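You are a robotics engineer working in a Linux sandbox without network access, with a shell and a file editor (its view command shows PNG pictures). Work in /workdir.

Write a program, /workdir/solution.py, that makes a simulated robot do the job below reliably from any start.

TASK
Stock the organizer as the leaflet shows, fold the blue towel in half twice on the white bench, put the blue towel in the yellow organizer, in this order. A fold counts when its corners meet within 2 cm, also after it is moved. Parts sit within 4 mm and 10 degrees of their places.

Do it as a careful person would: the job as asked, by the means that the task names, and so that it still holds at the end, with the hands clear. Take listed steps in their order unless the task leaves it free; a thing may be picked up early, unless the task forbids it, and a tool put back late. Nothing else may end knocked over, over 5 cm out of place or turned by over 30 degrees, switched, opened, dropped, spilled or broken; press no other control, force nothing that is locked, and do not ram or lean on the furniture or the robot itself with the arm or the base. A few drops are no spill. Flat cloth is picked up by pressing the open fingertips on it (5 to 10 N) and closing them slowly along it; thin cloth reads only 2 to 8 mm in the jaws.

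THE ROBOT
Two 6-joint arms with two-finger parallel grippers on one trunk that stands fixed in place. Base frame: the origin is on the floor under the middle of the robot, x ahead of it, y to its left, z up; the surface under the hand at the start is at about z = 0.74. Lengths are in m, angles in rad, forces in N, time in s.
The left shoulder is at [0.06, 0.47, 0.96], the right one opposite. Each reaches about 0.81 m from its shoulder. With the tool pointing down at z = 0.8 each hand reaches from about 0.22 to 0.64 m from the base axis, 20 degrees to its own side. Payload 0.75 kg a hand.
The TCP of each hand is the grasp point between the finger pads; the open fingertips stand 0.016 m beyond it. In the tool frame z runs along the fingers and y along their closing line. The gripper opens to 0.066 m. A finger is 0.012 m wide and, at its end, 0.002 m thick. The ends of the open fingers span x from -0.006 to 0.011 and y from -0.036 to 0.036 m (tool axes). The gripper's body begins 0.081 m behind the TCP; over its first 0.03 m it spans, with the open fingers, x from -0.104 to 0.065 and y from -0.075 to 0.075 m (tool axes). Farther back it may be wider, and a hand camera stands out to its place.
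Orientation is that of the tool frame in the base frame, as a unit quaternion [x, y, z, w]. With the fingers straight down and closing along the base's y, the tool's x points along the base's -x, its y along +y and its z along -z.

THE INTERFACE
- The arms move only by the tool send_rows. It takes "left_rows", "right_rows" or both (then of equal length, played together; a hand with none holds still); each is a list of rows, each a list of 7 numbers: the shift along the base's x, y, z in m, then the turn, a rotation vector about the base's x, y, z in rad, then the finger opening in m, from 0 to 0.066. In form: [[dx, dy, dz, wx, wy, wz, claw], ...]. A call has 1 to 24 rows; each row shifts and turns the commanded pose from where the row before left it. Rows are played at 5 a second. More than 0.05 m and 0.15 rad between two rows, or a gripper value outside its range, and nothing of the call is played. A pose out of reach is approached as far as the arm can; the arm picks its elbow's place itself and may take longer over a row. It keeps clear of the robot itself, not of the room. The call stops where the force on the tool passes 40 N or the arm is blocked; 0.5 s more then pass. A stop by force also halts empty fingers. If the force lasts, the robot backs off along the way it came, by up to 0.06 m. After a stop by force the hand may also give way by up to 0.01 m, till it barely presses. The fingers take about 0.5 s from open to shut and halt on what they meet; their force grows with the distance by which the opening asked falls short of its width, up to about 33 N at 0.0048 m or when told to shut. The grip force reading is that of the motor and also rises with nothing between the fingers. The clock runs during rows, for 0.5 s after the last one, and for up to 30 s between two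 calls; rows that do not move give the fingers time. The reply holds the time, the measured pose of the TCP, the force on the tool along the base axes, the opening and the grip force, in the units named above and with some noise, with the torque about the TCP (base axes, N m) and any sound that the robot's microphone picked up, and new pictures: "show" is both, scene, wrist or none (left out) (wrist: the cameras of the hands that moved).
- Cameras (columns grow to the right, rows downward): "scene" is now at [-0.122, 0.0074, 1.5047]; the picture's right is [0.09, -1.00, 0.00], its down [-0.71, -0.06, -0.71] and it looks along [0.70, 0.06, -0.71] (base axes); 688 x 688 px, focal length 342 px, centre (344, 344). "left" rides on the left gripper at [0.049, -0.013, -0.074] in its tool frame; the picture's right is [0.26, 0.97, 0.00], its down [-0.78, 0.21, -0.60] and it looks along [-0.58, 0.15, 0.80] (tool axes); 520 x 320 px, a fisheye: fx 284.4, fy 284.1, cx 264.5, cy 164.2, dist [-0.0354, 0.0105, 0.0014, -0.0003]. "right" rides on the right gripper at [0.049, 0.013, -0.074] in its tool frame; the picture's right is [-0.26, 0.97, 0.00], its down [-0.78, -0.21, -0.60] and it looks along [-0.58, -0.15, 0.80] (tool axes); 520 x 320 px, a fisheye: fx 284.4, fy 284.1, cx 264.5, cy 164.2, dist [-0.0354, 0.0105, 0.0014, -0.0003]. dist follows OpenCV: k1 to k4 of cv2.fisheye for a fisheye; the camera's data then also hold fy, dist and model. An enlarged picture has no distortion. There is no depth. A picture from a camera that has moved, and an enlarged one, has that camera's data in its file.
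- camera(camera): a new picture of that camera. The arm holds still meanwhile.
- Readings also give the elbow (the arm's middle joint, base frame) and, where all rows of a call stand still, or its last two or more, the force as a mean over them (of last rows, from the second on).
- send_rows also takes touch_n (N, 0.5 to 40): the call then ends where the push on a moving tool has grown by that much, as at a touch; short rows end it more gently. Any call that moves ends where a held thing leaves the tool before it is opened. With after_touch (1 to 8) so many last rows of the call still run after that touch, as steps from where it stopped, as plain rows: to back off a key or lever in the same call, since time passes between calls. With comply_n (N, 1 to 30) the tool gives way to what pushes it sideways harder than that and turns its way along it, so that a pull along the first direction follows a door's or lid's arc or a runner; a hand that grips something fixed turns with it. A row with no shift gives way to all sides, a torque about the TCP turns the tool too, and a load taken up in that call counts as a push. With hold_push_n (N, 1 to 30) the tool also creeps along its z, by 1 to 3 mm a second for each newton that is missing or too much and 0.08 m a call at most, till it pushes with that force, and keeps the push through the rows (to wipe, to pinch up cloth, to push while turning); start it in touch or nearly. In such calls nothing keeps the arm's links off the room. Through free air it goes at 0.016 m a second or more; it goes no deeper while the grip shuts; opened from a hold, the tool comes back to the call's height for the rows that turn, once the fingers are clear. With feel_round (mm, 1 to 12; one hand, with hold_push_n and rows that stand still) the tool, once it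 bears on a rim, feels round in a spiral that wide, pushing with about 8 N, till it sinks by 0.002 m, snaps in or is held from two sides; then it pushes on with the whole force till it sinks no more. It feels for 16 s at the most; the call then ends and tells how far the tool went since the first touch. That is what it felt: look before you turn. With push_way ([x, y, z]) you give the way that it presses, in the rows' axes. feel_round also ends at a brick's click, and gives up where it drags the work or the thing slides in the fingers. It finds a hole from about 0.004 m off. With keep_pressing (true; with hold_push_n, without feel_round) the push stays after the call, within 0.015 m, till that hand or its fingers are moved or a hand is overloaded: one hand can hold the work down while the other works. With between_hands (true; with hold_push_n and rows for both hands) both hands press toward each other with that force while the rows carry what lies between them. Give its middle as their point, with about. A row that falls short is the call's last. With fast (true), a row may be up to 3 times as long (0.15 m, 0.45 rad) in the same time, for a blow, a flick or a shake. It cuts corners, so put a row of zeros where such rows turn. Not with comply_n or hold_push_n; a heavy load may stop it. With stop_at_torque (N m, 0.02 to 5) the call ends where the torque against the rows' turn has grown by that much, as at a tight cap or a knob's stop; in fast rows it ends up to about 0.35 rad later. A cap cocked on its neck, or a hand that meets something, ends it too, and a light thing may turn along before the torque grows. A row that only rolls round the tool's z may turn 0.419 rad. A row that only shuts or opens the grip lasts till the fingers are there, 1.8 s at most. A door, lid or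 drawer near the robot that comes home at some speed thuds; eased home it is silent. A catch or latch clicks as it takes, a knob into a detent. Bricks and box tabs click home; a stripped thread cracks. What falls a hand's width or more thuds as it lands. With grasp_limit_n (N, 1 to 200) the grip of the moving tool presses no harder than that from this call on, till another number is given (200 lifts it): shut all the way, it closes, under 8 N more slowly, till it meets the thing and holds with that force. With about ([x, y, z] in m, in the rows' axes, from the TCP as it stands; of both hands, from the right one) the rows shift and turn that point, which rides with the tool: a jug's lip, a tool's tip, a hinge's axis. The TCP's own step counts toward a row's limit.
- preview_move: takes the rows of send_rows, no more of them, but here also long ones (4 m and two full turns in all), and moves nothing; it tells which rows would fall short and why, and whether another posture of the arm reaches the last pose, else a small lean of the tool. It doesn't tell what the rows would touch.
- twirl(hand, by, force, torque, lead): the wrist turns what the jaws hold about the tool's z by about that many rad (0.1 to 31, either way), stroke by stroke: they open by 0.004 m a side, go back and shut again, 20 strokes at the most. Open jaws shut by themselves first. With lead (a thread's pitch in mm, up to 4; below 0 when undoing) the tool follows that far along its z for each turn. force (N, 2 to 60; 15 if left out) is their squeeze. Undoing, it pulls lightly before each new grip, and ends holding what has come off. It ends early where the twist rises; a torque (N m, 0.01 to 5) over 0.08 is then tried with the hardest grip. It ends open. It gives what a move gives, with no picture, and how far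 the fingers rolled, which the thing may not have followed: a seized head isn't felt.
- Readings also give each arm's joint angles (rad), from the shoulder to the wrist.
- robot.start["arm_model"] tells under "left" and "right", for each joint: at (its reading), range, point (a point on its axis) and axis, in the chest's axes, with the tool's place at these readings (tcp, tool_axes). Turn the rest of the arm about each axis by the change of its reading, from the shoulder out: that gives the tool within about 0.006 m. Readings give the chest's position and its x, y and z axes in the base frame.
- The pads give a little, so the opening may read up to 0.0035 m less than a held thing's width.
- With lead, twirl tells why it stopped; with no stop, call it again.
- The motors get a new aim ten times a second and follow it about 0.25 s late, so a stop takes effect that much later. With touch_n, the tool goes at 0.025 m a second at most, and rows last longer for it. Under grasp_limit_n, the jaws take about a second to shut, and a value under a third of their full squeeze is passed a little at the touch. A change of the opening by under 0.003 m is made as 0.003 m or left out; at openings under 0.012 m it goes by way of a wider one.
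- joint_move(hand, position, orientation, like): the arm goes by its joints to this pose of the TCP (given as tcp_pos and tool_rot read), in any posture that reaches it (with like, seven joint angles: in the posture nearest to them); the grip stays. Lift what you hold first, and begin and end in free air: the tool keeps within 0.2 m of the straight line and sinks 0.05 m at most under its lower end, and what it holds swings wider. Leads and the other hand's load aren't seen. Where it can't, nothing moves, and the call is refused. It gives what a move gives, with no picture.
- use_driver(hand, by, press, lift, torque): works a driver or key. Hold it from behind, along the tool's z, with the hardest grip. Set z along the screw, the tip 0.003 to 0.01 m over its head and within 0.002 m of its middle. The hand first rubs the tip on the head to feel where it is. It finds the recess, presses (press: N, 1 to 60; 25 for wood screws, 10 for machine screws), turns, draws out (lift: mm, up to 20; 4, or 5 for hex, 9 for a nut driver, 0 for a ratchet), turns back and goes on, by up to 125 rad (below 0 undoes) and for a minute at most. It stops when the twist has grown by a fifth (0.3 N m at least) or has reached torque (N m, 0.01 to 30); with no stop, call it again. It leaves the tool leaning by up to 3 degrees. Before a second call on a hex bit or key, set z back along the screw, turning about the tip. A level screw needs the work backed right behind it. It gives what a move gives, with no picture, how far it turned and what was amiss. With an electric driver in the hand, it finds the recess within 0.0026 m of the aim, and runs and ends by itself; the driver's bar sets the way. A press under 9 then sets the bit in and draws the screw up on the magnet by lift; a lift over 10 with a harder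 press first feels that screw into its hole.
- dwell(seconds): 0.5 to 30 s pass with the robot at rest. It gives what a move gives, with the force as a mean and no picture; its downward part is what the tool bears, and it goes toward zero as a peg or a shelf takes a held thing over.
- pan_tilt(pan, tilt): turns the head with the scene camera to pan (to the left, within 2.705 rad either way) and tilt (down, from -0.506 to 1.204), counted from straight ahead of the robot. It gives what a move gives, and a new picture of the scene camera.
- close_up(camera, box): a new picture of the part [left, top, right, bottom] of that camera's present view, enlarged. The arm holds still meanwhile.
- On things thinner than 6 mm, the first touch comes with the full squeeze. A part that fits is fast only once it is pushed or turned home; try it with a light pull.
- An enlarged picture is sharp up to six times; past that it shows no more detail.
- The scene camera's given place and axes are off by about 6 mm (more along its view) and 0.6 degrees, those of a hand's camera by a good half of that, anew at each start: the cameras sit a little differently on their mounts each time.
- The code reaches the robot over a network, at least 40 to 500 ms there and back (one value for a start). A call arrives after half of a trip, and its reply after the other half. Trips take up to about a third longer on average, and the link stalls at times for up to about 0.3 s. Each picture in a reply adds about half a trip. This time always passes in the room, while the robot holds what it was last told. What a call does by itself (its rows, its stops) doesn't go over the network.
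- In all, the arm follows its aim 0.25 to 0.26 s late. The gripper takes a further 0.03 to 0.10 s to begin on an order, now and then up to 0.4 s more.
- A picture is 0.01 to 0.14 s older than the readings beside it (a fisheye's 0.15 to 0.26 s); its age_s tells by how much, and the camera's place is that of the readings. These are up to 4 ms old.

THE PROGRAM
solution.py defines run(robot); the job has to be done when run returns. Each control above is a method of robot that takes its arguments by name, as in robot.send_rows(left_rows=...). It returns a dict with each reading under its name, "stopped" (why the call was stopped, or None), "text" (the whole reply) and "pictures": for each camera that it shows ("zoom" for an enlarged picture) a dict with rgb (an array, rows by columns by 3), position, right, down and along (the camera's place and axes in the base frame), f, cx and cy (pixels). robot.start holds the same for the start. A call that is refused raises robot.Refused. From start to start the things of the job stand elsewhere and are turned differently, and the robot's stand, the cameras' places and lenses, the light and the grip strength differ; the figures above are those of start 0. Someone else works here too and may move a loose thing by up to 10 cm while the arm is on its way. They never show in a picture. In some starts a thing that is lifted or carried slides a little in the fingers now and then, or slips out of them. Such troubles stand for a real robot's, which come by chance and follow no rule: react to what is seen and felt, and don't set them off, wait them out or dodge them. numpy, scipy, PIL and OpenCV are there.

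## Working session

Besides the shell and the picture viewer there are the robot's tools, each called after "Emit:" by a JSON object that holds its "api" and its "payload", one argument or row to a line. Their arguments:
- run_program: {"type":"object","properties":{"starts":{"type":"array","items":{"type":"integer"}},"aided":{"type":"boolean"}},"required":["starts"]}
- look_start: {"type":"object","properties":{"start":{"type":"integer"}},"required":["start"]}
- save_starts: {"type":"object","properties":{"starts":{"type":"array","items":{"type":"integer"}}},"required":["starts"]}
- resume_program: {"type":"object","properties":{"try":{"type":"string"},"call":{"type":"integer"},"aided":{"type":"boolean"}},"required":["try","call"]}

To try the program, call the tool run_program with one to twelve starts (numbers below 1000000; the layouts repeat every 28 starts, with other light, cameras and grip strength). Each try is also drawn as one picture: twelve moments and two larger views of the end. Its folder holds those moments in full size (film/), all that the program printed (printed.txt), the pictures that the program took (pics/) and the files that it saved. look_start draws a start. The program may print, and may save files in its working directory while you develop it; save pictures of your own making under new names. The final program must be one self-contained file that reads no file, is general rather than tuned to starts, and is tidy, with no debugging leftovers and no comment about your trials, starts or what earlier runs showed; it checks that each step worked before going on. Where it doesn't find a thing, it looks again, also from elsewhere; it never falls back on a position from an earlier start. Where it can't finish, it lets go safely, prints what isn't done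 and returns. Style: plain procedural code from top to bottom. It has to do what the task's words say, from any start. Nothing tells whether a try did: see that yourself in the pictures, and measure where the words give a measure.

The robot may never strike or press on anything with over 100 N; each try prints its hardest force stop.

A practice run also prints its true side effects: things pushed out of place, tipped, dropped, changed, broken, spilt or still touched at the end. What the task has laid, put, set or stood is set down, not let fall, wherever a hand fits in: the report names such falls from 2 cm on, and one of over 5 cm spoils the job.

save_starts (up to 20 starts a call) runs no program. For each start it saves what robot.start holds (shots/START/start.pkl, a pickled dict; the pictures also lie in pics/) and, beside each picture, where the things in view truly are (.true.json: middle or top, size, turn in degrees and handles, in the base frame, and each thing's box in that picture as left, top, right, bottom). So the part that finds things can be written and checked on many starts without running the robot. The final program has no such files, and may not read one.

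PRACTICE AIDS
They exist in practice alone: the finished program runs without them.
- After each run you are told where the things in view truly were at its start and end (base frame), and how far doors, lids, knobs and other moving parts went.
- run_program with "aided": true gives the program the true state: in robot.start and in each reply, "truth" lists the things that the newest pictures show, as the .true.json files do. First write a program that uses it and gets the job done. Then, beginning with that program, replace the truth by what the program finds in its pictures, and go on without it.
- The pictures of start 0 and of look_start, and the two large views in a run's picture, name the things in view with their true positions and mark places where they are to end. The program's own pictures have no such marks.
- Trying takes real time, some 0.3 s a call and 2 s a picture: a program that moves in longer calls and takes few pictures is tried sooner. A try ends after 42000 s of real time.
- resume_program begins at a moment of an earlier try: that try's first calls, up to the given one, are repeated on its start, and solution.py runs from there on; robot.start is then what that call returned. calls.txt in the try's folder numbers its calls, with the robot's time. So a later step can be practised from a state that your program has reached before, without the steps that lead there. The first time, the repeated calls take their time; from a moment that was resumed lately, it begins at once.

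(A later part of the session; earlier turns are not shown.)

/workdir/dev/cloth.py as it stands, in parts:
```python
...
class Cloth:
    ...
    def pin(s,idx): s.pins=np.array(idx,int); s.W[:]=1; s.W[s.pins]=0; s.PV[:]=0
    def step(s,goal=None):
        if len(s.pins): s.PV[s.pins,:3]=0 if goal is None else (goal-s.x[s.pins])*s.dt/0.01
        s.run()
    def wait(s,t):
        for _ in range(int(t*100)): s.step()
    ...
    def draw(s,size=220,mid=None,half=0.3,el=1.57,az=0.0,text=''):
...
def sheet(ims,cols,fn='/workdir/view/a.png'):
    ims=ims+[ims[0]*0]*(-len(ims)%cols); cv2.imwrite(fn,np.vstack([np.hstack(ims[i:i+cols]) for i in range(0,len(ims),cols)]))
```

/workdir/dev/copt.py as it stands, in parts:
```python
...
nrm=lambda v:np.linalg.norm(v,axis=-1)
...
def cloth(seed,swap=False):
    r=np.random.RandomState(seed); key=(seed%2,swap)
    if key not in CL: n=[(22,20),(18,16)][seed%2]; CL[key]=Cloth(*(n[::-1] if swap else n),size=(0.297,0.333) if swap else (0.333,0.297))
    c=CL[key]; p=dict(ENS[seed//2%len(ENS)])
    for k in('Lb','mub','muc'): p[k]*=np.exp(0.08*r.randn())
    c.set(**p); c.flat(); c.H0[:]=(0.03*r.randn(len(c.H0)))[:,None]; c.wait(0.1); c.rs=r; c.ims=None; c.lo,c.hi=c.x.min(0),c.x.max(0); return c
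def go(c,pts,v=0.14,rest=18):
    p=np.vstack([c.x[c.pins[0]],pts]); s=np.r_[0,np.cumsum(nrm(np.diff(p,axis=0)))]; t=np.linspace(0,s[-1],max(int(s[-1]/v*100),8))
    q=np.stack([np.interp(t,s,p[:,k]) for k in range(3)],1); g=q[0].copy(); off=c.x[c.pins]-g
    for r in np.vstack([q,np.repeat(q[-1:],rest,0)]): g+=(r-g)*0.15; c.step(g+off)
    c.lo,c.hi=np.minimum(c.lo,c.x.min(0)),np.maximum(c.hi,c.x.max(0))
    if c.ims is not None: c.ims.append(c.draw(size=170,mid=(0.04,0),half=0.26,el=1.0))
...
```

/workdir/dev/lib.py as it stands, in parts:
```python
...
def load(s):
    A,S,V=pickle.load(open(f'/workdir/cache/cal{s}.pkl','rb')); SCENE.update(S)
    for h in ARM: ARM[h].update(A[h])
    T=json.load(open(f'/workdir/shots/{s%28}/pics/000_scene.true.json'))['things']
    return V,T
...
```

```bash
cd /workdir; cat dev/cloth.py dev/copt.py dev/c3.py; cat dev/e10.py
```

```text
# local cloth model (dev only): XPBD grid with plastic hinges, bench + self friction. z=0 is the bench.
import sys; sys.path.insert(0,'/workdir/dev')
import numpy as np,cv2,jit
SRC='''
cnt=0
for b in range(NB):
    c=0.0*G
    for k in range(BL[b,0],BL[b,1]):
        q=(X[T[k,0]]+X[T[k,1]]+X[T[k,2]])*0.33333333
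        TC[k]=q
        c+=q
    BC[b]=c*BW[b]
for i in range(N):
    p=X[i]
    for b in range(NB):
        d=p-BC[b]
        if dot(d,d)<BR2:
            for k in range(BL[b,0],BL[b,1]):
                d=p-TC[k]
                if dot(d,d)<TR2 and cnt<19000:
                    q=U[i]-TU[k]
                    if dot(q,q)>NEAR2:
                        p0=X[T[k,0]]
                        e1=X[T[k,1]]-p0
                        e2=X[T[k,2]]-p0
                        n=cross(e1,e2)
                        nn=1.0/dot(n,n)
                        d=p-p0
                        h=dot(d,n)*sqrt(nn)
                        u=dot(cross(d,e2),n)*nn
                        v=dot(cross(e1,d),n)*nn
                        if h*h<0.000036 and u>-0.25 and v>-0.25 and u+v<1.25:
                            C[cnt,0]=i
                            C[cnt,1]=k
                            S[cnt]=1.0
                            if h<0.0:
                                S[cnt]=-1.0
                            cnt+=1
for it in range(SUB):
    for i in range(N):
        p=X[i]
        X[i]=p+((p-X0[i])*DAMP+G)*W[i]+PV[i]
        X0[i]=p
    for k in range(NH):
        a=H[k,0]
        b=H[k,1]
        i=H[k,2]
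        j=H[k,3]
        e1=X0[b]-X0[a]
        ca=X0[i]-X0[a]
        da=X0[j]-X0[a]
        n=cross(e1,ca)
        m=cross(da,e1)
        ee=dot(e1,e1)
        el=sqrt(ee)
        nn=1.0/sqrt(dot(n,n)+0.000000001)
        mm=1.0/sqrt(dot(m,m)+0.000000001)
        n=n*nn
        m=m*mm
        h=dot(cross(m,n),e1)/(el*sqrt(0.5+0.5*dot(n,m)+0.0001))
        if (h-HP[k])*(h-HP[k])>4.0:
            h=HP[k]
        d=h-H0[k]
        u=min(max(d,-HY[k]),HY[k])
        H0[k]+=(d-u)*FLOW
        f=HK[k]*(d+ELAS*h+BD*(h-HP[k]))*el
        HP[k]=h
        n=n*(nn*f)
        m=m*(mm*f)
        u=dot(ca,e1)/ee
        v=dot(da,e1)/ee
        q=n*u+m*v
        X[i]-=n*W[i]
        X[j]-=m*W[j]
        X[b]+=q*W[b]
        X[a]+=(n+m-q)*W[a]
    for k in range(NE):
        a=E[k,0]
        b=E[k,1]
        d=X[b]-X[a]
        h=1.0-L[k]/sqrt(dot(d,d))
        d=d*((max(h,0.0)*K[k]+min(h,0.0)*KC[k])/(W[a]+W[b]+0.000001))
        X[a]+=d*W[a]
        X[b]-=d*W[b]
    for j in range(cnt):
        i=C[j,0]
        k=C[j,1]
        a=T[k,0]
        b=T[k,1]
        g=T[k,2]
        p0=X[a]
        e1=X[b]-p0
        e2=X[g]-p0
        n=cross(e1,e2)
        nn=1.0/dot(n,n)
        d=X[i]-p0
        m=n*(sqrt(nn)*S[j])
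        h=THICK-dot(d,m)
        if h>0.0 and h<0.006:
            u=dot(cross(d,e2),n)*nn
            v=dot(cross(e1,d),n)*nn
            f=1.0-u-v
            if u>-0.06 and v>-0.06 and f>-0.06:
                h=min(h,0.0002)
                q=X[i]-X0[i]-(p0-X0[a])*f-(X[b]-X0[b])*u-(X[g]-X0[g])*v
                q-=m*dot(q,m)
                q=(m*h-q*min(1.0,MUC*h/sqrt(dot(q,q)+1e-24)))/(W[i]+f*f*W[a]+u*u*W[b]+v*v*W[g]+0.2)
                X[i]+=q*W[i]
                X[a]-=q*(f*W[a])
                X[b]-=q*(u*W[b])
                X[g]-=q*(v*W[g])
    for i in range(N):
        h=0.001-zof(X[i])
        if h>0.0:
            q=(X[i]-X0[i])*XY
            X[i]+=(Z*h-q*min(1.0,MUB*h/sqrt(dot(q,q)+1e-24)))*W[i]
'''
class Cloth:
    def __init__(s,nx=22,ny=20,size=(0.333,0.297),dt=0.001,**par):
        s.nx,s.ny,s.dt=nx,ny,dt; B=s.B=jit.Block(); N=nx*ny; I=np.arange(N).reshape(nx,ny); s.I=I; s.h=h=size[0]/(nx-1)
        s.U=np.stack(np.meshgrid(np.linspace(-.5,.5,nx)*size[0],np.linspace(-.5,.5,ny)*size[1],[0.001],indexing='ij'),-1).reshape(N,3)
        T=[];BL=[]
        for bi in range(0,nx-1,3):
            for bj in range(0,ny-1,3):
                n0=len(T)
                for i in range(bi,min(bi+3,nx-1)):
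                    for j in range(bj,min(bj+3,ny-1)):
                        a,b,c,d=I[i,j],I[i+1,j],I[i+1,j+1],I[i,j+1]; T+=[(a,b,c),(a,c,d)] if (i+j)%2==0 else [(a,b,d),(b,c,d)]
                BL.append((n0,len(T)))
        s.T=T=np.array(T); opp={(t[k],t[(k+1)%3]):t[(k+2)%3] for t in T for k in range(3)}
        H=np.array([(a,b,c,opp[b,a]) for (a,b),c in opp.items() if a<b and (b,a) in opp]); s.H=H
        r=np.random.RandomState(0); pair=lambda A,Bb:np.stack([A.ravel(),Bb.ravel()],1)
        E=np.vstack([pair(I[:-1,:-1],I[1:,1:]),pair(I[1:,:-1],I[:-1,1:]),pair(I[0:-1:2],I[1::2]),pair(I[1:-1:2],I[2::2]),pair(I[:,0:-1:2],I[:,1::2]),pair(I[:,1:-1:2],I[:,2::2])]); s.nd=2*(nx-1)*(ny-1)
        def put(name,v,ints=False):
            v=np.asarray(v); a=B.new(name,len(v),v.shape[1] if ints else 0)
            if ints: a[:]=v
            elif v.ndim==1: a[:]=v[:,None]
            else: a[:,:3]=v
            return a
        s.X=put('X',s.U); s.X0=put('X0',s.U); put('U',s.U); put('TU',s.U[T].mean(1)); put('TC',s.U[T].mean(1)); put('T',T,1); put('BL',BL,1); put('BC',np.zeros((len(BL),3))); put('BW',[1/(b-a) for a,b in BL])
        s.W=put('W',np.ones(N)); s.PV=put('PV',np.zeros((N,3))); put('H',H,1); put('E',E,1); put('L',np.linalg.norm(s.U[E[:,0]]-s.U[E[:,1]],axis=1)); s.K=put('K',np.ones(len(E))); s.KC=put('KC',np.ones(len(E)))
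        s.H0,s.HP,s.HK,s.HY=[put(n,np.zeros(len(H))) for n in('H0','HP','HK','HY')]; B.new('C',20000,2); B.new('S',20000)
        put('G',[[0,0,-9.81*dt*dt]]); put('Z',[[0,0,1.]]); put('XY',[[1.,1,0]]); s.P={n:put(n,[0.]) for n in('DAMP','MUB','MUC','THICK','FLOW','BD','ELAS')}
        s.run=B.compile(SRC,N=N,NB=len(BL),NH=len(H),NE=len(E),SUB=int(round(0.01/dt)),BR2=(2.2*h+0.008)**2,TR2=(0.85*h+0.004)**2,NEAR2=(1.15*h)**2)
        s.cor=np.array([I[0,0],I[-1,0],I[-1,-1],I[0,-1]]); s.set(**par); s.pins=np.zeros(0,int)
    def set(s,Lb=0.02,mub=0.35,muc=0.8,drag=2.0,shear=0.1,yld=40.,flow=20.,bd=0.004,elas=0.0,thick=0.002,comp=0.05,dcomp=0.005):
        el=np.linalg.norm(s.U[s.H[:,0]]-s.U[s.H[:,1]],axis=1); A=s.h*(s.U[1,1]-s.U[0,1])
        s.HK[:]=(9.81*Lb**3/(1+elas)*el**2/A/A*s.dt**2)[:,None]; s.HY[:]=(yld*A/el)[:,None]; s.K[:s.nd]=shear; s.KC[:]=comp; s.KC[:s.nd]=min(dcomp,shear)
        for k,v in dict(DAMP=1-drag*s.dt,MUB=mub,MUC=muc,THICK=thick,FLOW=flow*s.dt,BD=bd/s.dt,ELAS=elas).items(): s.P[k][:]=v
    @property
    def x(s): return s.X[:,:3]
    def get(s): return s.X.copy(),s.H0.copy(),s.HP.copy()
    def load(s,st): s.X[:],s.H0[:],s.HP[:]=st; s.X0[:]=s.X; s.pin([])
    def flat(s,mid=(0,0),yaw=0):
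        c,n=np.cos(yaw),np.sin(yaw); s.X[:,:3]=s.U@np.array([[c,n,0],[-n,c,0],[0,0,1]])+[*mid,0]; s.X0[:]=s.X; s.H0[:]=0; s.HP[:]=0; s.pin([])
    def pin(s,idx): s.pins=np.array(idx,int); s.W[:]=1; s.W[s.pins]=0; s.PV[:]=0
    def step(s,goal=None):
        if len(s.pins): s.PV[s.pins,:3]=0 if goal is None else (goal-s.x[s.pins])*s.dt/0.01
        s.run()
    def wait(s,t):
        for _ in range(int(t*100)): s.step()
    def area(s):
        m=np.zeros((400,400),np.uint8); P=(((s.x[:,:2]-s.x[:,:2].mean(0))/0.0015+200)*16).astype(np.int32)
        for t in P[s.T]: cv2.fillConvexPoly(m,t,1,8,4)
        return (m.sum()-0.5*len(max(cv2.findContours(m,0,1)[0],key=len)))*0.0015**2/(0.333*0.297)
    def draw(s,size=220,mid=None,half=0.3,el=1.57,az=0.0,text=''):
        x=s.x-[*(s.x[:,:2].mean(0) if mid is None else mid),0]; im=np.full((size,size,3),235,np.uint8)
        f=np.array([np.cos(az)*np.cos(el),np.sin(az)*np.cos(el),-np.sin(el)]); r=np.array([np.sin(az),-np.cos(az),0]); d=np.cross(f,r)
        px=np.stack([x@r,x@d],1)*size/2/half+size/2; n=np.cross(x[s.T[:,1]]-x[s.T[:,0]],x[s.T[:,2]]-x[s.T[:,0]]); n/=np.linalg.norm(n,axis=1)[:,None]
        front=n@f<0; sh=0.45+0.55*np.clip((n*np.where(front,1,-1)[:,None])@[0.45,0.45,0.77],0,1); col=np.where(front[:,None],[230,150,90],[90,170,240])*sh[:,None]
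        P=(px*16).astype(np.int32)[s.T]
        for k in np.argsort(s.x[s.T,2].mean(1)): cv2.fillConvexPoly(im,P[k],col[k].tolist(),8,4)
        I=s.I; cv2.polylines(im,[(px[np.r_[I[:,0],I[-1],I[::-1,-1],I[0,::-1]]]*16).astype(np.int32)],True,(60,60,60),1,cv2.LINE_AA,4)
        for k,c in enumerate(s.cor): cv2.putText(im,str(k),tuple(px[c].astype(int).tolist()),0,0.4,(0,0,220),1)
        cv2.putText(im,text,(2,12),0,0.42,(0,90,0),1); return im
def sheet(ims,cols,fn='/workdir/view/a.png'):
    ims=ims+[ims[0]*0]*(-len(ims)%cols); cv2.imwrite(fn,np.vstack([np.hstack(ims[i:i+cols]) for i in range(0,len(ims),cols)]))
from cloth import *
import pickle,multiprocessing as mp,time
nrm=lambda v:np.linalg.norm(v,axis=-1)
ENS=[{'Lb': 0.0216, 'mub': 0.5499, 'muc': 1.0128, 'shear': 0.1714, 'yld': 11.6668, 'elas': 0.0541, 'drag': 1.973, 'bd': 0.0038, 'comp': 1.0, 'dcomp': 0.0094}, {'Lb': 0.0087, 'mub': 0.3779, 'muc': 0.9002, 'shear': 0.0488, 'yld': 7.5511, 'elas': 0.0355, 'drag': 1.5924, 'bd': 0.01, 'comp': 0.0319, 'dcomp': 0.0833}, {'Lb': 0.0073, 'mub': 0.3294, 'muc': 0.934, 'shear': 0.8303, 'yld': 400.0, 'elas': 0.0621, 'drag': 0.5473, 'bd': 0.01, 'comp': 0.0797, 'dcomp': 0.0208}, {'Lb': 0.0201, 'mub': 0.4194, 'muc': 0.6746, 'shear': 0.0312, 'yld': 17.4866, 'elas': 0.0374, 'drag': 1.3287, 'bd': 0.0033, 'comp': 0.2989, 'dcomp': 0.0328}, {'Lb': 0.0057, 'mub': 0.4093, 'muc': 1.2562, 'shear': 0.3686, 'yld': 19.6386, 'elas': 0.0317, 'drag': 2.9445, 'bd': 0.0033, 'comp': 1.0, 'dcomp': 0.0745}, {'Lb': 0.0076, 'mub': 0.3627, 'muc': 1.2668, 'shear': 0.4212, 'yld': 400.0, 'elas': 0.0608, 'drag': 0.947, 'bd': 0.0025, 'comp': 0.0205, 'dcomp': 0.0445}, {'Lb': 0.0091, 'mub': 0.5029, 'muc': 1.071, 'shear': 0.5889, 'yld': 10.2589, 'elas': 0.0423, 'drag': 2.3624, 'bd': 0.01, 'comp': 0.5093, 'dcomp':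 0.2081}, {'Lb': 0.0174, 'mub': 0.3595, 'muc': 0.8749, 'shear': 1.0, 'yld': 14.9787, 'elas': 0.0799, 'drag': 1.412, 'bd': 0.0091, 'comp': 0.1371, 'dcomp': 0.0184}]
CL={}
def cloth(seed,swap=False):
    r=np.random.RandomState(seed); key=(seed%2,swap)
    if key not in CL: n=[(22,20),(18,16)][seed%2]; CL[key]=Cloth(*(n[::-1] if swap else n),size=(0.297,0.333) if swap else (0.333,0.297))
    c=CL[key]; p=dict(ENS[seed//2%len(ENS)])
    for k in('Lb','mub','muc'): p[k]*=np.exp(0.08*r.randn())
    c.set(**p); c.flat(); c.H0[:]=(0.03*r.randn(len(c.H0)))[:,None]; c.wait(0.1); c.rs=r; c.ims=None; c.lo,c.hi=c.x.min(0),c.x.max(0); return c
def go(c,pts,v=0.14,rest=18):
    p=np.vstack([c.x[c.pins[0]],pts]); s=np.r_[0,np.cumsum(nrm(np.diff(p,axis=0)))]; t=np.linspace(0,s[-1],max(int(s[-1]/v*100),8))
    q=np.stack([np.interp(t,s,p[:,k]) for k in range(3)],1); g=q[0].copy(); off=c.x[c.pins]-g
    for r in np.vstack([q,np.repeat(q[-1:],rest,0)]): g+=(r-g)*0.15; c.step(g+off)
    c.lo,c.hi=np.minimum(c.lo,c.x.min(0)),np.maximum(c.hi,c.x.max(0))
    if c.ims is not None: c.ims.append(c.draw(size=170,mid=(0.04,0),half=0.26,el=1.0))
def drop(c,text=''):
    c.pin([]); c.wait(0.3)
    if c.ims is not None: c.ims.append(c.draw(size=170,mid=(0.04,0),half=0.26,el=1.45,text=text))
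def frame(c,j,o):
    P=c.x[c.cor,:2]; ey=(P[o]-P[j])/nrm(P[o]-P[j]); ex=np.array([ey[1],-ey[0]])*(1 if j==1 else -1)
    return np.r_[P[j]+0.002*c.rs.randn(2),0],np.array([[*ex,0],[*ey,0],[0,0,1]])
def clearance(c,k):
    """how far the nip at corner k is from other cloth (negative: over it), and the height of the corner's cloth"""
    i=c.cor[k]; g=nrm(c.U-c.U[i]); near=(g<0.04)&(g>0); inward=c.x[near,:2].mean(0)-c.x[i,:2]; inward/=nrm(inward)+1e-9
    pts=c.x[i,:2]+np.outer([-0.018,0,0.018],inward); other=g>0.075
    d=nrm(c.x[other,None,:2]-pts).min()
    cover=np.maximum(0.016-nrm(c.x[other,None,:2]-(c.x[i,:2]+np.outer(np.arange(-0.07,0.02,0.01),inward))).min(0),0).sum()
    return d,cover,c.x[near,2].max()
def nip_cost(c,k):
    d,cover,h=clearance(c,k); return 1e3*(2*max(0.022-d,0)+0.5*cover*(d<0.014)+max(h-0.014,0))
def mirror(c):
    X=c.x.reshape(c.nx,c.ny,3); return 1e3*nrm((X-X[::-1])[...,:2]).mean()
def gaps(c): P=c.x[c.cor]; return 1e3*nrm(P[[0,3],:2]-P[[1,2],:2])
def cma(f,x0,sd,gens,name,pop=24,procs=2):
    n=len(x0); mu=pop//2; w=np.log(mu+.5)-np.log(np.arange(1,mu+1)); w/=w.sum(); me=1/(w**2).sum(); m=np.zeros(n); C=np.eye(n); sg=1.; pc=np.zeros(n); ps=np.zeros(n)
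    cc=4/(n+4); cs=(me+2)/(n+me+5); c1=2/((n+1.3)**2+me); cm=min(1-c1,4*(me-2+1/me)/((n+2)**2+me)); r=np.random.RandomState(1)
    with mp.Pool(procs) as p:
        for g in range(gens):
            e,B=np.linalg.eigh(C); Z=r.randn(pop//2,n); Z=np.vstack([Z,-Z]); Y=Z*np.sqrt(e)@B.T
            L=np.nan_to_num(np.array(p.starmap(f,[(x0+sd*(m+sg*y),g*5+1000) for y in Y])),nan=1e4); o=np.argsort(L)[:mu]; y=w@Y[o]; m=m+sg*y
            ps=(1-cs)*ps+np.sqrt(cs*(2-cs)*me)*(B@(w@Z[o])); pc=(1-cc)*pc+np.sqrt(cc*(2-cc)*me)*y
            C=(1-c1-cm)*C+c1*np.outer(pc,pc)+cm*(Y[o].T*w)@Y[o]; sg=max(sg*np.exp(cs/(1+cs)*(nrm(ps)/np.sqrt(n)-1)*0.7),0.3)
            print(g,'best %.1f med %.1f sg %.2f'%(L.min(),np.median(L),sg),flush=True); pickle.dump(x0+sd*m,open('/workdir/cache/%s.pkl'%name,'wb'))
    print(np.round((x0+sd*m)*1e3).astype(int).tolist())
from copt import *
mode=sys.argv[1]
def carry(c,k,j,o,ways,end=(0,0),first=None,pins=None):
    c.pin([c.cor[k]] if pins is None else pins)
    if first is not None: O,M=frame(c,j,o); go(c,[c.x[c.pins[0]]+np.r_[first[:2],max(first[2],0.01)]@M])
    for w in list(ways)+[(*end,0.012)]:
        O,M=frame(c,j,o); go(c,[O+np.r_[w[:2],max(w[2],0.012)]@M])
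    O,M=frame(c,j,o); go(c,[O+np.r_[end,0.008]@M]); drop(c,'%d %d'%tuple(gaps(c)))
def f(x,seed,ims=None):
    c=cloth(seed); c.ims=ims; cost=0
    if mode=='mid':
        carry(c,0,1,2,x[:12].reshape(4,3),x[12:14],pins=c.I[0,c.ny//2-1:c.ny//2+1])
    elif mode=='one':
        carry(c,0,1,2,x[:15].reshape(5,3))
    elif mode=='two':
        carry(c,0,1,2,x[:9].reshape(3,3),x[18:20]); cost+=nip_cost(c,3); carry(c,3,2,1,x[12:18].reshape(2,3),first=x[9:12])
    else:
        carry(c,0,1,2,x[:9].reshape(3,3),x[18:20]); cost+=nip_cost(c,3); carry(c,3,2,1,x[12:18].reshape(2,3),x[26:28],first=x[9:12])
        cost+=nip_cost(c,0); carry(c,0,1,2,x[23:26].reshape(1,3),first=x[20:23])
    drift=1e3*np.maximum(np.r_[c.hi[:2]-[0.167,0.149],-c.lo[:2]-[0.167,0.149]]-0.04,0).sum(); g=gaps(c)
    if ims is not None: print('gaps',g.round(),'mirror %.0f nip %.0f drift %.0f'%(mirror(c),cost,drift))
    return 0.7*g.max()+0.3*g.min()+0.7*mirror(c)+cost+0.2*drift
X={'mid':[-240,148,100,-166,148,160,-60,148,130,10,148,60,10,148],'one':[-323,28,101,-77,154,94,-67,96,125,-29,73,146,-11,36,126],
   'two':[-300,30,80,-180,120,80,-50,120,80, 20,40,90,-80,80,150,-40,40,80, 0,10],
   'three':[-260,70,80,-160,100,150,-30,90,90, -10,-0,100,-70,20,100,-25,5,40, 40,70, -40,-20,70,-25,0,35,0,0]}
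if __name__=='__main__':
    x0=np.array(X[mode])/1e3
    if sys.argv[2]=='show':
        x=pickle.load(open('/workdir/cache/f1%s.pkl'%mode,'rb')) if len(sys.argv)<5 else x0; print(np.round(x*1e3).astype(int).tolist()); rows=[]
        for s in range(int(sys.argv[3])): ims=[]; f(x,s,ims); rows+=[ims]
        keep=[i for r in rows[:2] for i in r]; sheet(keep,min(len(rows[0]),9))
    else:
        sd=np.full(len(x0),0.03)
        if mode=='two': sd[18:20]=0.01
        if mode=='three': sd[18:20]=0.015; sd[26:]=0.008; sd[[15,16,17,23,24,25]]=0.015
        cma(f,x0,sd,int(sys.argv[2]),'f1'+mode,procs=int(sys.argv[3]))

def nip2(robot, inner, way, opening=0.036, pin=0.0, force=7):
    yaw = easy_yaw(inner, bearing(way) + np.pi / 2); pose = tips_at(at(inner - opening / 2 * way, CLOTH), yaw)
    if pose is None: log('  unreachable'); return None
    position, axes = pose; before = tc()
    move_through(robot, 'left', [(at(position, 0.83), axes), (position + 0.04 * UP, axes)], 0.048, grip=opening, show='wrist')
    move(robot, 'left', position + 0.010 * UP, axes, 0.02)
    err = at(tcp('left')[0] - position, 0)
    follow(robot, {'left': line('left', tcp('left'), (position - 0.004 * UP - 0.5 * err, axes), 0.007)})
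    p, a = ARM['left']['read']; g = np.array([1, 1, 0.66, 0.33, 0, 0]) * opening
    send(robot, {'left': [(p, a)] + [(p + pin * (opening - w) / 2 * at(way, 0), a) for w in g]}, {'left': g}, hold_push_n=force)
    p, a = tcp('left'); ARM['left']['slack'][1] = 1
    move(robot, 'left', at(p, position[2] + 0.012), axes, 0.008, grip=0, show='wrist')
    k = np.argmin(norm(tc() - tips())); log('   nip w', ARM['left']['width'], 'corner', k, mm(tc()[k] - tips()), 'err', mm(err), 'tilt %.2f' % np.arccos(-axes[2, 2]), 'moved', mm((tc() - before)[:, :2]))
    if ARM['left']['width'] > 0.0008: return yaw
    let_go(robot); move(robot, 'left', at(p, 0.81), axes)
def frame(j, o, inside):
    T = tc()[:, :2]; ey = unit(T[o] - T[j]); ex = np.array([ey[1], -ey[0]]); return T[j], ex * np.sign(ex @ inside), ey
def bring(robot, k, j, o, u, bis, ways, end, flip, first=None, opening=0.036, pin=0.0):
    way = best_way(tc()[k, :2], bis)
    for t in range(3):
        yaw = nip2(robot, tc()[k, :2] + (0.018 + 0.003 * t) * bis, way, opening + 0.003 * t, pin if t < 2 else 0)
        if yaw is not None: break
    else: return False
    O, ex, ey = frame(j, o, u); goal = O + end[0] * ex + end[1] * ey; inward = unit(ey - ex)
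    y1 = yaw + wrap(bearing(best_way(goal, inward)) - bearing(-way if flip else way)); out = bearing(goal - SHOULDER['left'][:2])
    if abs(y1 - out) > 2.6: y1 -= np.sign(y1 - out) * np.pi
    n = len(ways) + (first is not None); yaws = np.linspace(yaw, y1, n + 1); i = 0
    if first is not None:
        lead_cloth(robot, [at(tips()[:2] + first[0] * ex + first[1] * ey, BENCH + first[2])], yaws[0], yaws[1], show='both'); i = 1; log('    first', mm(tc()))
    for w in list(ways) + [(*end, 0.012)]:
        O, ex, ey = frame(j, o, u)
        lead_cloth(robot, [at(O + w[0] * ex + w[1] * ey + 0.006 * inward, BENCH + w[2] - 0.004)], yaws[min(i, n)], yaws[min(i + 1, n)], show='both' if w[2] > 0.05 else 'wrist'); i += 1; log('    way', mm(tc()))
    release(robot, show='wrist'); return True
def gaps_now(robot, A, B, C, D):
    cam, outline = look_at_towel(robot); T = tc(); g = norm(T[[A, B], :2] - T[[D, C], :2]); snap(cam, 'g%d,%d' % tuple(mm(g))); return g
def run(robot):
    resumed(robot); v = variant(); A, B, C, D = v['order']; x = np.array(v['x']) / 1e3
    cam, outline = look_at_towel(robot); learn_offset(outline); T = tc()[:, :2]; u, w = unit(T[D] - T[A]), unit(T[B] - T[A])
    if not bring(robot, A, D, C, u, unit(u + w), x[:9].reshape(3, 3), x[18:20], True): return
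    gaps_now(robot, A, B, C, D); T = tc()[:, :2]; e = unit(T[A] - T[B]); n = np.array([e[1], -e[0]]); n *= -np.sign(n @ u)
    if not bring(robot, B, C, D, u, unit(e + n), x[12:18].reshape(2, 3), x[26:28], False, x[9:12], 0.032, v['pin']): return
    gaps_now(robot, A, B, C, D); T = tc()[:, :2]; e = unit(T[B] - T[A]); n = np.array([e[1], -e[0]]); n *= -np.sign(n @ u)
    if not bring(robot, A, D, C, u, unit(e + n), x[23:26].reshape(1, 3), (0, 0), False, x[20:23], 0.032, v['pin']): return
    gaps_now(robot, A, B, C, D)
```

```bash
cd /workdir
cat dev/lib.py; ls shots/0 shots/0/pics; python3 - <<'E'
import json
d=json.load(open('/workdir/shots/0/pics/000_scene.true.json'))
print(type(d)); 
for t in (d if isinstance(d,list) else d.get('things',d)):
    if 'nipple' not in str(t)[:60]: print(t)
E
```

```text
import sys,pickle,glob,json
exec(open('/workdir/dev/p1_core.py').read()); exec(open('/workdir/dev/p2_see.py').read()); exec(open('/workdir/dev/p3_stock.py').read())
np.set_printoptions(precision=4,suppress=True,linewidth=200)
def load(s):
    A,S,V=pickle.load(open(f'/workdir/cache/cal{s}.pkl','rb')); SCENE.update(S)
    for h in ARM: ARM[h].update(A[h])
    T=json.load(open(f'/workdir/shots/{s%28}/pics/000_scene.true.json'))['things']
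    return V,T
def sheet(ims,cols,fn='/workdir/view/a.png'):
    h=max(i.shape[0] for i in ims); w=max(i.shape[1] for i in ims)
    ims=[cv2.copyMakeBorder(np.ascontiguousarray(i),0,h-i.shape[0],0,w-i.shape[1],0) for i in ims]; ims+=[ims[0]*0]*(-len(ims)%cols)
    cv2.imwrite(fn,np.vstack([np.hstack(ims[i:i+cols]) for i in range(0,len(ims),cols)])[...,::-1])
shots/0:
pics
start.pkl

shots/0/pics:
000_left.json
000_left.png
000_left.true.json
000_right.json
000_right.png
000_right.true.json
000_scene.json
000_scene.png
000_scene.true.json
<class 'dict'>
{'name': 'yellow organizer', 'centre': [0.462, 0.026, 0.755], 'size': [0.256, 0.33, 0.03], 'yaw': -81.0, 'tilt': 0, 'foot_top_z': [0.74, 0.77], 'box': [310, 339, 415, 445]}
{'name': 'blue towel', 'centre': [0.475, 0.37, 0.755], 'corners': [[0.405, 0.427, 0.752], [0.422, 0.272, 0.741], [0.533, 0.271, 0.741], [0.585, 0.468, 0.741]], 'top_z': 0.798, 'own_corners': [[0.439, 0.372, 0.741], [0.402, 0.289, 0.764], [0.508, 0.244, 0.741], [0.585, 0.468, 0.741]], 'lies_open': 0.36, 'box': [203, 344, 284, 403]}
{'name': 'white bench', 'top': [0.595, 0.215, 0.74], 'size': [1.28, 0.68], 'yaw': -90.0}
{'name': 'yellow organizer', 'top': [0.516, 0.034, 0.744], 'size': [0.246, 0.212], 'yaw': -81.0}
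```

View /workdir/start0/pics/000_scene.png

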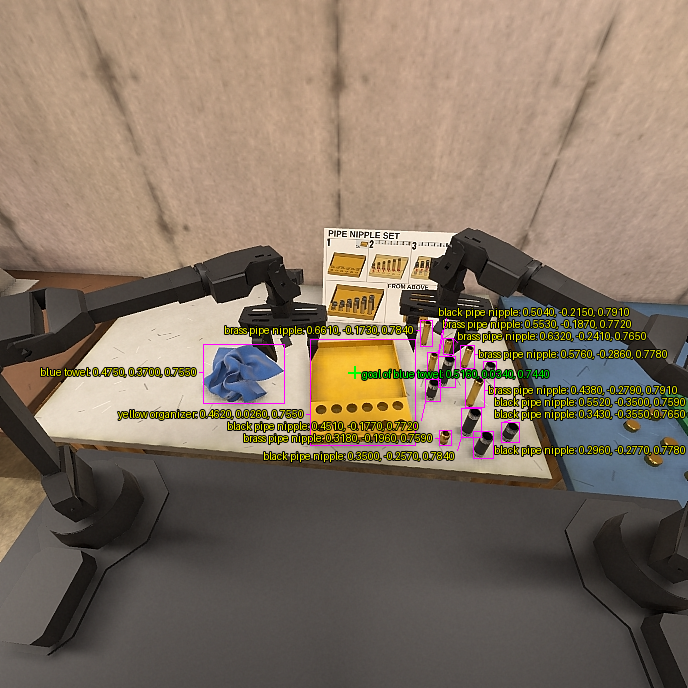

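```bash
cd /workdir; python3 - <<'E'
import json,numpy as np
for s in range(28):
    T=json.load(open(f'shots/{s}/pics/000_scene.true.json'))['things']
    o=[t for t in T if t['name']=='yellow organizer' and 'centre' in t][0]; b=[t for t in T if t['name']=='white bench'][0]; w=[t for t in T if t['name']=='blue towel'][0]
    a=np.radians(o['yaw']+90); R=np.array([[np.cos(a),-np.sin(a)],[np.sin(a),np.cos(a)]]); C=np.array(o['centre'][:2])+np.array([[1,1],[1,-1],[-1,1],[-1,-1]])*[.165,.128]@R.T
    oth=[t['name'] for t in T if 'nipple' not in t['name'] and t['name'] not in('yellow organizer','white bench','blue towel')]
    print(s,'near %.3f right %.3f byaw %.0f'%(b['top'][0]-.34,b['top'][1]-.64,b['yaw']+90),'org %.2f %.2f yaw %4.0f  x %.2f..%.2f y %.2f..%.2f'%(*o['centre'][:2],o['yaw']+90,C[:,0].min(),C[:,0].max(),C[:,1].min(),C[:,1].max()),'towel',w['centre'][:2],w['lies_open'],oth)
E
```

```text
0 near 0.255 right -0.425 byaw 0 org 0.46 0.03 yaw    9  x 0.28..0.64 y -0.13..0.18 towel [0.475, 0.37] 0.36 []
1 near 0.255 right -0.525 byaw 0 org 0.45 -0.05 yaw    5  x 0.27..0.62 y -0.19..0.09 towel [0.504, 0.28] 0.29 []
2 near 0.255 right -0.625 byaw 0 org 0.50 -0.05 yaw   -2  x 0.33..0.67 y -0.18..0.09 towel [0.528, 0.185] 0.37 []
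3 near 0.255 right -0.525 byaw 0 org 0.45 0.03 yaw   -7  x 0.27..0.63 y -0.12..0.17 towel [0.442, 0.368] 0.27 []
4 near 0.255 right -0.625 byaw 0 org 0.46 -0.12 yaw   13  x 0.27..0.65 y -0.28..0.05 towel [0.546, 0.248] 0.3 []
5 near 0.255 right -0.425 byaw 0 org 0.48 0.12 yaw    3  x 0.31..0.66 y -0.02..0.26 towel [0.5, 0.449] 0.29 []
6 near 0.355 right -0.525 byaw 0 org 0.55 0.01 yaw   94  x 0.41..0.68 y -0.16..0.18 towel [0.6, 0.361] 0.31 []
7 near 0.305 right -0.475 byaw 0 org 0.51 0.01 yaw   31  x 0.31..0.72 y -0.18..0.21 towel [0.542, 0.415] 0.28 []
8 near 0.255 right -0.425 byaw 0 org 0.46 0.07 yaw    0  x 0.30..0.63 y -0.06..0.20 towel [0.55, 0.379] 0.34 []
9 near 0.355 right -0.525 byaw 0 org 0.57 0.00 yaw   72  x 0.40..0.74 y -0.20..0.20 towel [0.629, 0.343] 0.3 []
10 near 0.255 right -0.525 byaw 0 org 0.44 -0.03 yaw    6  x 0.26..0.62 y -0.17..0.12 towel [0.474, 0.38] 0.37 []
11 near 0.305 right -0.475 byaw 0 org 0.53 -0.02 yaw   -7  x 0.35..0.71 y -0.17..0.12 towel [0.582, 0.362] 0.28 []
12 near 0.255 right -0.525 byaw 0 org 0.46 -0.08 yaw   -5  x 0.28..0.63 y -0.23..0.06 towel [0.5, 0.29] 0.27 []
13 near 0.355 right -0.525 byaw 0 org 0.55 0.05 yaw    6  x 0.37..0.73 y -0.09..0.19 towel [0.618, 0.348] 0.31 []
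14 near 0.255 right -0.525 byaw 0 org 0.48 0.06 yaw    9  x 0.30..0.66 y -0.10..0.21 towel [0.457, 0.354] 0.32 []
15 near 0.255 right -0.525 byaw 0 org 0.47 -0.01 yaw   15  x 0.28..0.66 y -0.18..0.15 towel [0.494, 0.263] 0.34 []
16 near 0.255 right -0.525 byaw 0 org 0.47 -0.04 yaw   -9  x 0.29..0.65 y -0.19..0.11 towel [0.504, 0.294] 0.29 []
17 near 0.255 right -0.525 byaw 0 org 0.49 -0.05 yaw   -7  x 0.31..0.67 y -0.19..0.10 towel [0.519, 0.361] 0.31 []
18 near 0.255 right -0.525 byaw 0 org 0.47 -0.01 yaw   13  x 0.28..0.66 y -0.17..0.16 towel [0.487, 0.256] 0.27 []
19 near 0.255 right -0.525 byaw 0 org 0.47 -0.03 yaw   21  x 0.27..0.67 y -0.20..0.15 towel [0.461, 0.38] 0.36 []
20 near 0.305 right -0.575 byaw 0 org 0.53 -0.06 yaw  -18  x 0.33..0.72 y -0.23..0.11 towel [0.533, 0.317] 0.29 []
21 near 0.355 right -0.425 byaw 0 org 0.55 0.07 yaw    3  x 0.38..0.72 y -0.07..0.21 towel [0.541, 0.403] 0.19 []
22 near 0.255 right -0.525 byaw 0 org 0.46 -0.03 yaw   -5  x 0.28..0.63 y -0.17..0.12 towel [0.5, 0.263] 0.38 []
23 near 0.255 right -0.625 byaw 0 org 0.51 -0.09 yaw   81  x 0.36..0.67 y -0.27..0.09 towel [0.504, 0.175] 0.29 []
24 near 0.205 right -0.575 byaw 0 org 0.43 -0.01 yaw    4  x 0.26..0.60 y -0.15..0.13 towel [0.409, 0.237] 0.35 []
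25 near 0.305 right -0.575 byaw 0 org 0.53 -0.14 yaw  -11  x 0.34..0.72 y -0.30..0.01 towel [0.576, 0.317] 0.34 []
26 near 0.255 right -0.525 byaw 0 org 0.47 -0.04 yaw   17  x 0.28..0.67 y -0.21..0.13 towel [0.507, 0.278] 0.32 []
27 near 0.255 right -0.525 byaw 0 org 0.46 -0.05 yaw   12  x 0.27..0.65 y -0.21..0.11 towel [0.497, 0.365] 0.37 []
```

```bash
cd /workdir; python3 - <<'E'
import cv2,numpy as np
ims=[cv2.resize(cv2.imread(f'shots/{s}/pics/000_scene.png')[150:600,20:688],(445,300),interpolation=cv2.INTER_AREA) for s in (1,2,3,4,5,6,7,9,23)]
cv2.imwrite('view/a.png',np.vstack([np.hstack(ims[i:i+3]) for i in (0,3,6)]))
E
```

```text
(no output)
```

View /workdir/view/a.png

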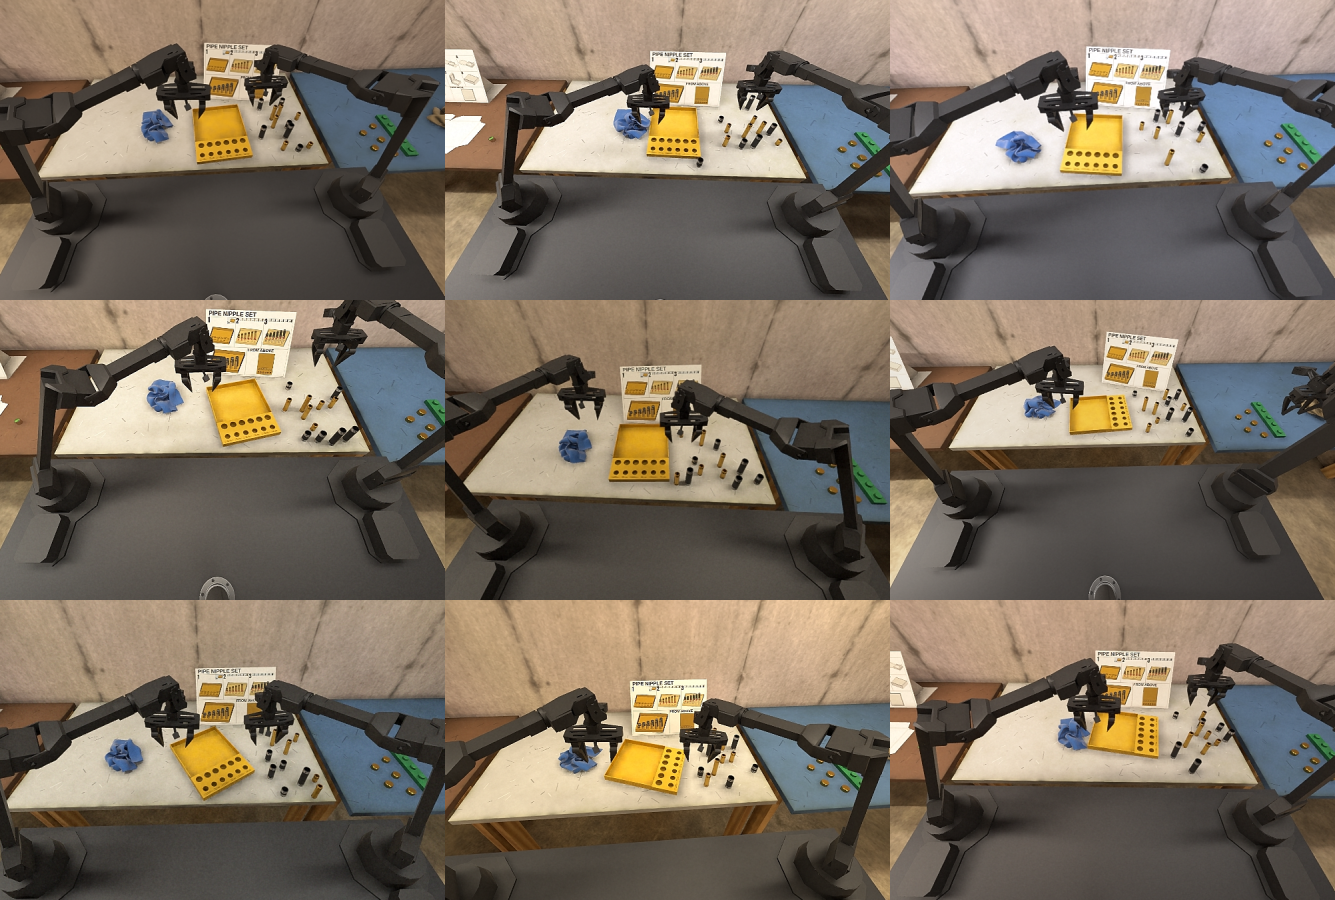

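```bash
cd /workdir/dev; cat > c5.py <<'E'
from copt import *
def go2(c,A,B,v=0.16,rest=15,shot=True):
    """two pins through waypoint lists"""
    P=[np.vstack([c.x[i],W]) for i,W in zip(c.pins,(A,B))]; s=np.r_[0,np.cumsum(np.maximum(*[nrm(np.diff(p,axis=0)) for p in P])+1e-6)]; t=np.linspace(0,s[-1],max(int(s[-1]/v*100),8))
    q=np.stack([np.stack([np.interp(t,s,p[:,k]) for k in range(3)],1) for p in P],1); g=q[0].copy()
    for r in np.vstack([q,np.repeat(q[-1:],rest,0)]): g+=(r-g)*0.15; c.step(g)
    if c.ims is not None and shot: c.ims.append(c.draw(size=150,mid=(0.12,0),half=0.3,el=0.6,az=0.6))
def heap(c):
    r=c.rs; i=c.I[r.randint(4,c.nx-4),r.randint(4,c.ny-4)]; c.pin([i]); ims,c.ims=c.ims,None
    go(c,[c.x[i]+[0,0,0.3]],v=0.4); go(c,[np.r_[0.03*r.randn(2),0.04]],v=0.4); c.pin([]); c.wait(1.0); c.ims=ims
def fold1(c,x,slack=0.005,long=False):
    held,low=(c.cor[[0,1]],c.cor[[3,2]]) if long else (c.cor[[0,3]],c.cor[[1,2]]); W,H=(0.333,0.297) if long else (0.297,0.333)
    if c.x[held[0],1]>c.x[held[1],1]: held,low=held[::-1],low[::-1]
    c.pin(held); w=(W-slack)/2
    def both(pts,**o): go2(c,[[a,-w,z] for a,z in pts],[[a,w,z] for a,z in pts],**o)
    both([(0,H+0.03)],rest=100)
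    both([(x[0],H-x[1]),(x[2],H-x[3])]); both([(x[4],H-x[5])])
    both([(x[6]+c.x[low,0].mean(),x[7])])
    T=c.x[low].copy(); go2(c,[T[0]+[x[8],0,x[9]]],[T[1]+[x[8],0,x[9]]])
    T=c.x[low].copy(); go2(c,[T[0]+[0,0,0.008]],[T[1]+[0,0,0.008]],shot=False); c.pin([]); c.wait(0.4)
    X=c.x.reshape(c.nx,c.ny,3); m=1e3*nrm((X-(X[:,::-1] if long else X[::-1]))[...,:2]).mean(); g=1e3*nrm(c.x[held,:2]-c.x[low,:2])
    depth=c.x[:,0].max()-c.x[low,0].mean()
    if c.ims is not None: c.ims.append(c.draw(size=150,mid=(0.12,0),half=0.22,text='%d %d'%tuple(g)))
    return g,m,c.x[low,:2],depth-H/2,c.x[:,2].max()
if __name__=='__main__':
    x=np.array(eval(sys.argv[2]))/1e3; rows=[]
    for s in range(int(sys.argv[1])):
        c=cloth(s); heap(c); c.ims=[c.draw(size=150)]; g,m,L,d,z=fold1(c,x,long=s//2%2,slack=float(sys.argv[3])); rows+=c.ims
        print(s,'gaps',g.round(),'mirror %.0f'%m,'low',(L*1e3).round().ravel(),'depth %.0f z %.0f'%(d*1e3,z*1e3),flush=True)
    sheet(rows[:7*6],7)
E
time python3 c5.py 16 "[60,25,150,80,220,150,90,110,25,40]" 0.005
```

```text
0 gaps [46. 17.] mirror 50 low [ -54. -130.  105.  104.] depth 10 z 29
1 gaps [18. 13.] mirror 30 low [188. -43. 175. 125.] depth -53 z 51
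2 gaps [14. 14.] mirror 15 low [  -1. -166.   -1.  166.] depth 8 z 3
3 gaps [18. 37.] mirror 24 low [   1. -155.   67.  128.] depth -16 z 37
4 gaps [26. 38.] mirror 24 low [  28. -117.   37.   99.] depth 2 z 29
5 gaps [10.  9.] mirror 70 low [193. -18. 172.  29.] depth -45 z 48
6 gaps [33. 44.] mirror 56 low [ 91. -28.  -3. 162.] depth 5 z 34
7 gaps [21. 23.] mirror 21 low [  -7. -162.  -12.  127.] depth 17 z 26
8 gaps [14.  8.] mirror 12 low [  16. -133.   25.  101.] depth -4 z 21
9 gaps [37. 30.] mirror 75 low [ 195. -112.  201.  -49.] depth -68 z 61
10 gaps [34. 48.] mirror 47 low [133. -67. 184. -37.] depth -0 z 43
11 gaps [53. 16.] mirror 20 low [  17. -166.   12.  165.] depth 6 z 22
12 gaps [31. 39.] mirror 61 low [  20.  -56.   97. -131.] depth 6 z 59
13 gaps [13. 13.] mirror 12 low [   3. -149.    1.  148.] depth -6 z 20
14 gaps [13. 13.] mirror 14 low [   9. -167.    5.  165.] depth 8 z 5
15 gaps [19. 19.] mirror 18 low [  -1. -166.   -1.  165.] depth 9 z 5
real	0m28.789s
user	0m28.424s
sys	0m0.062s
```

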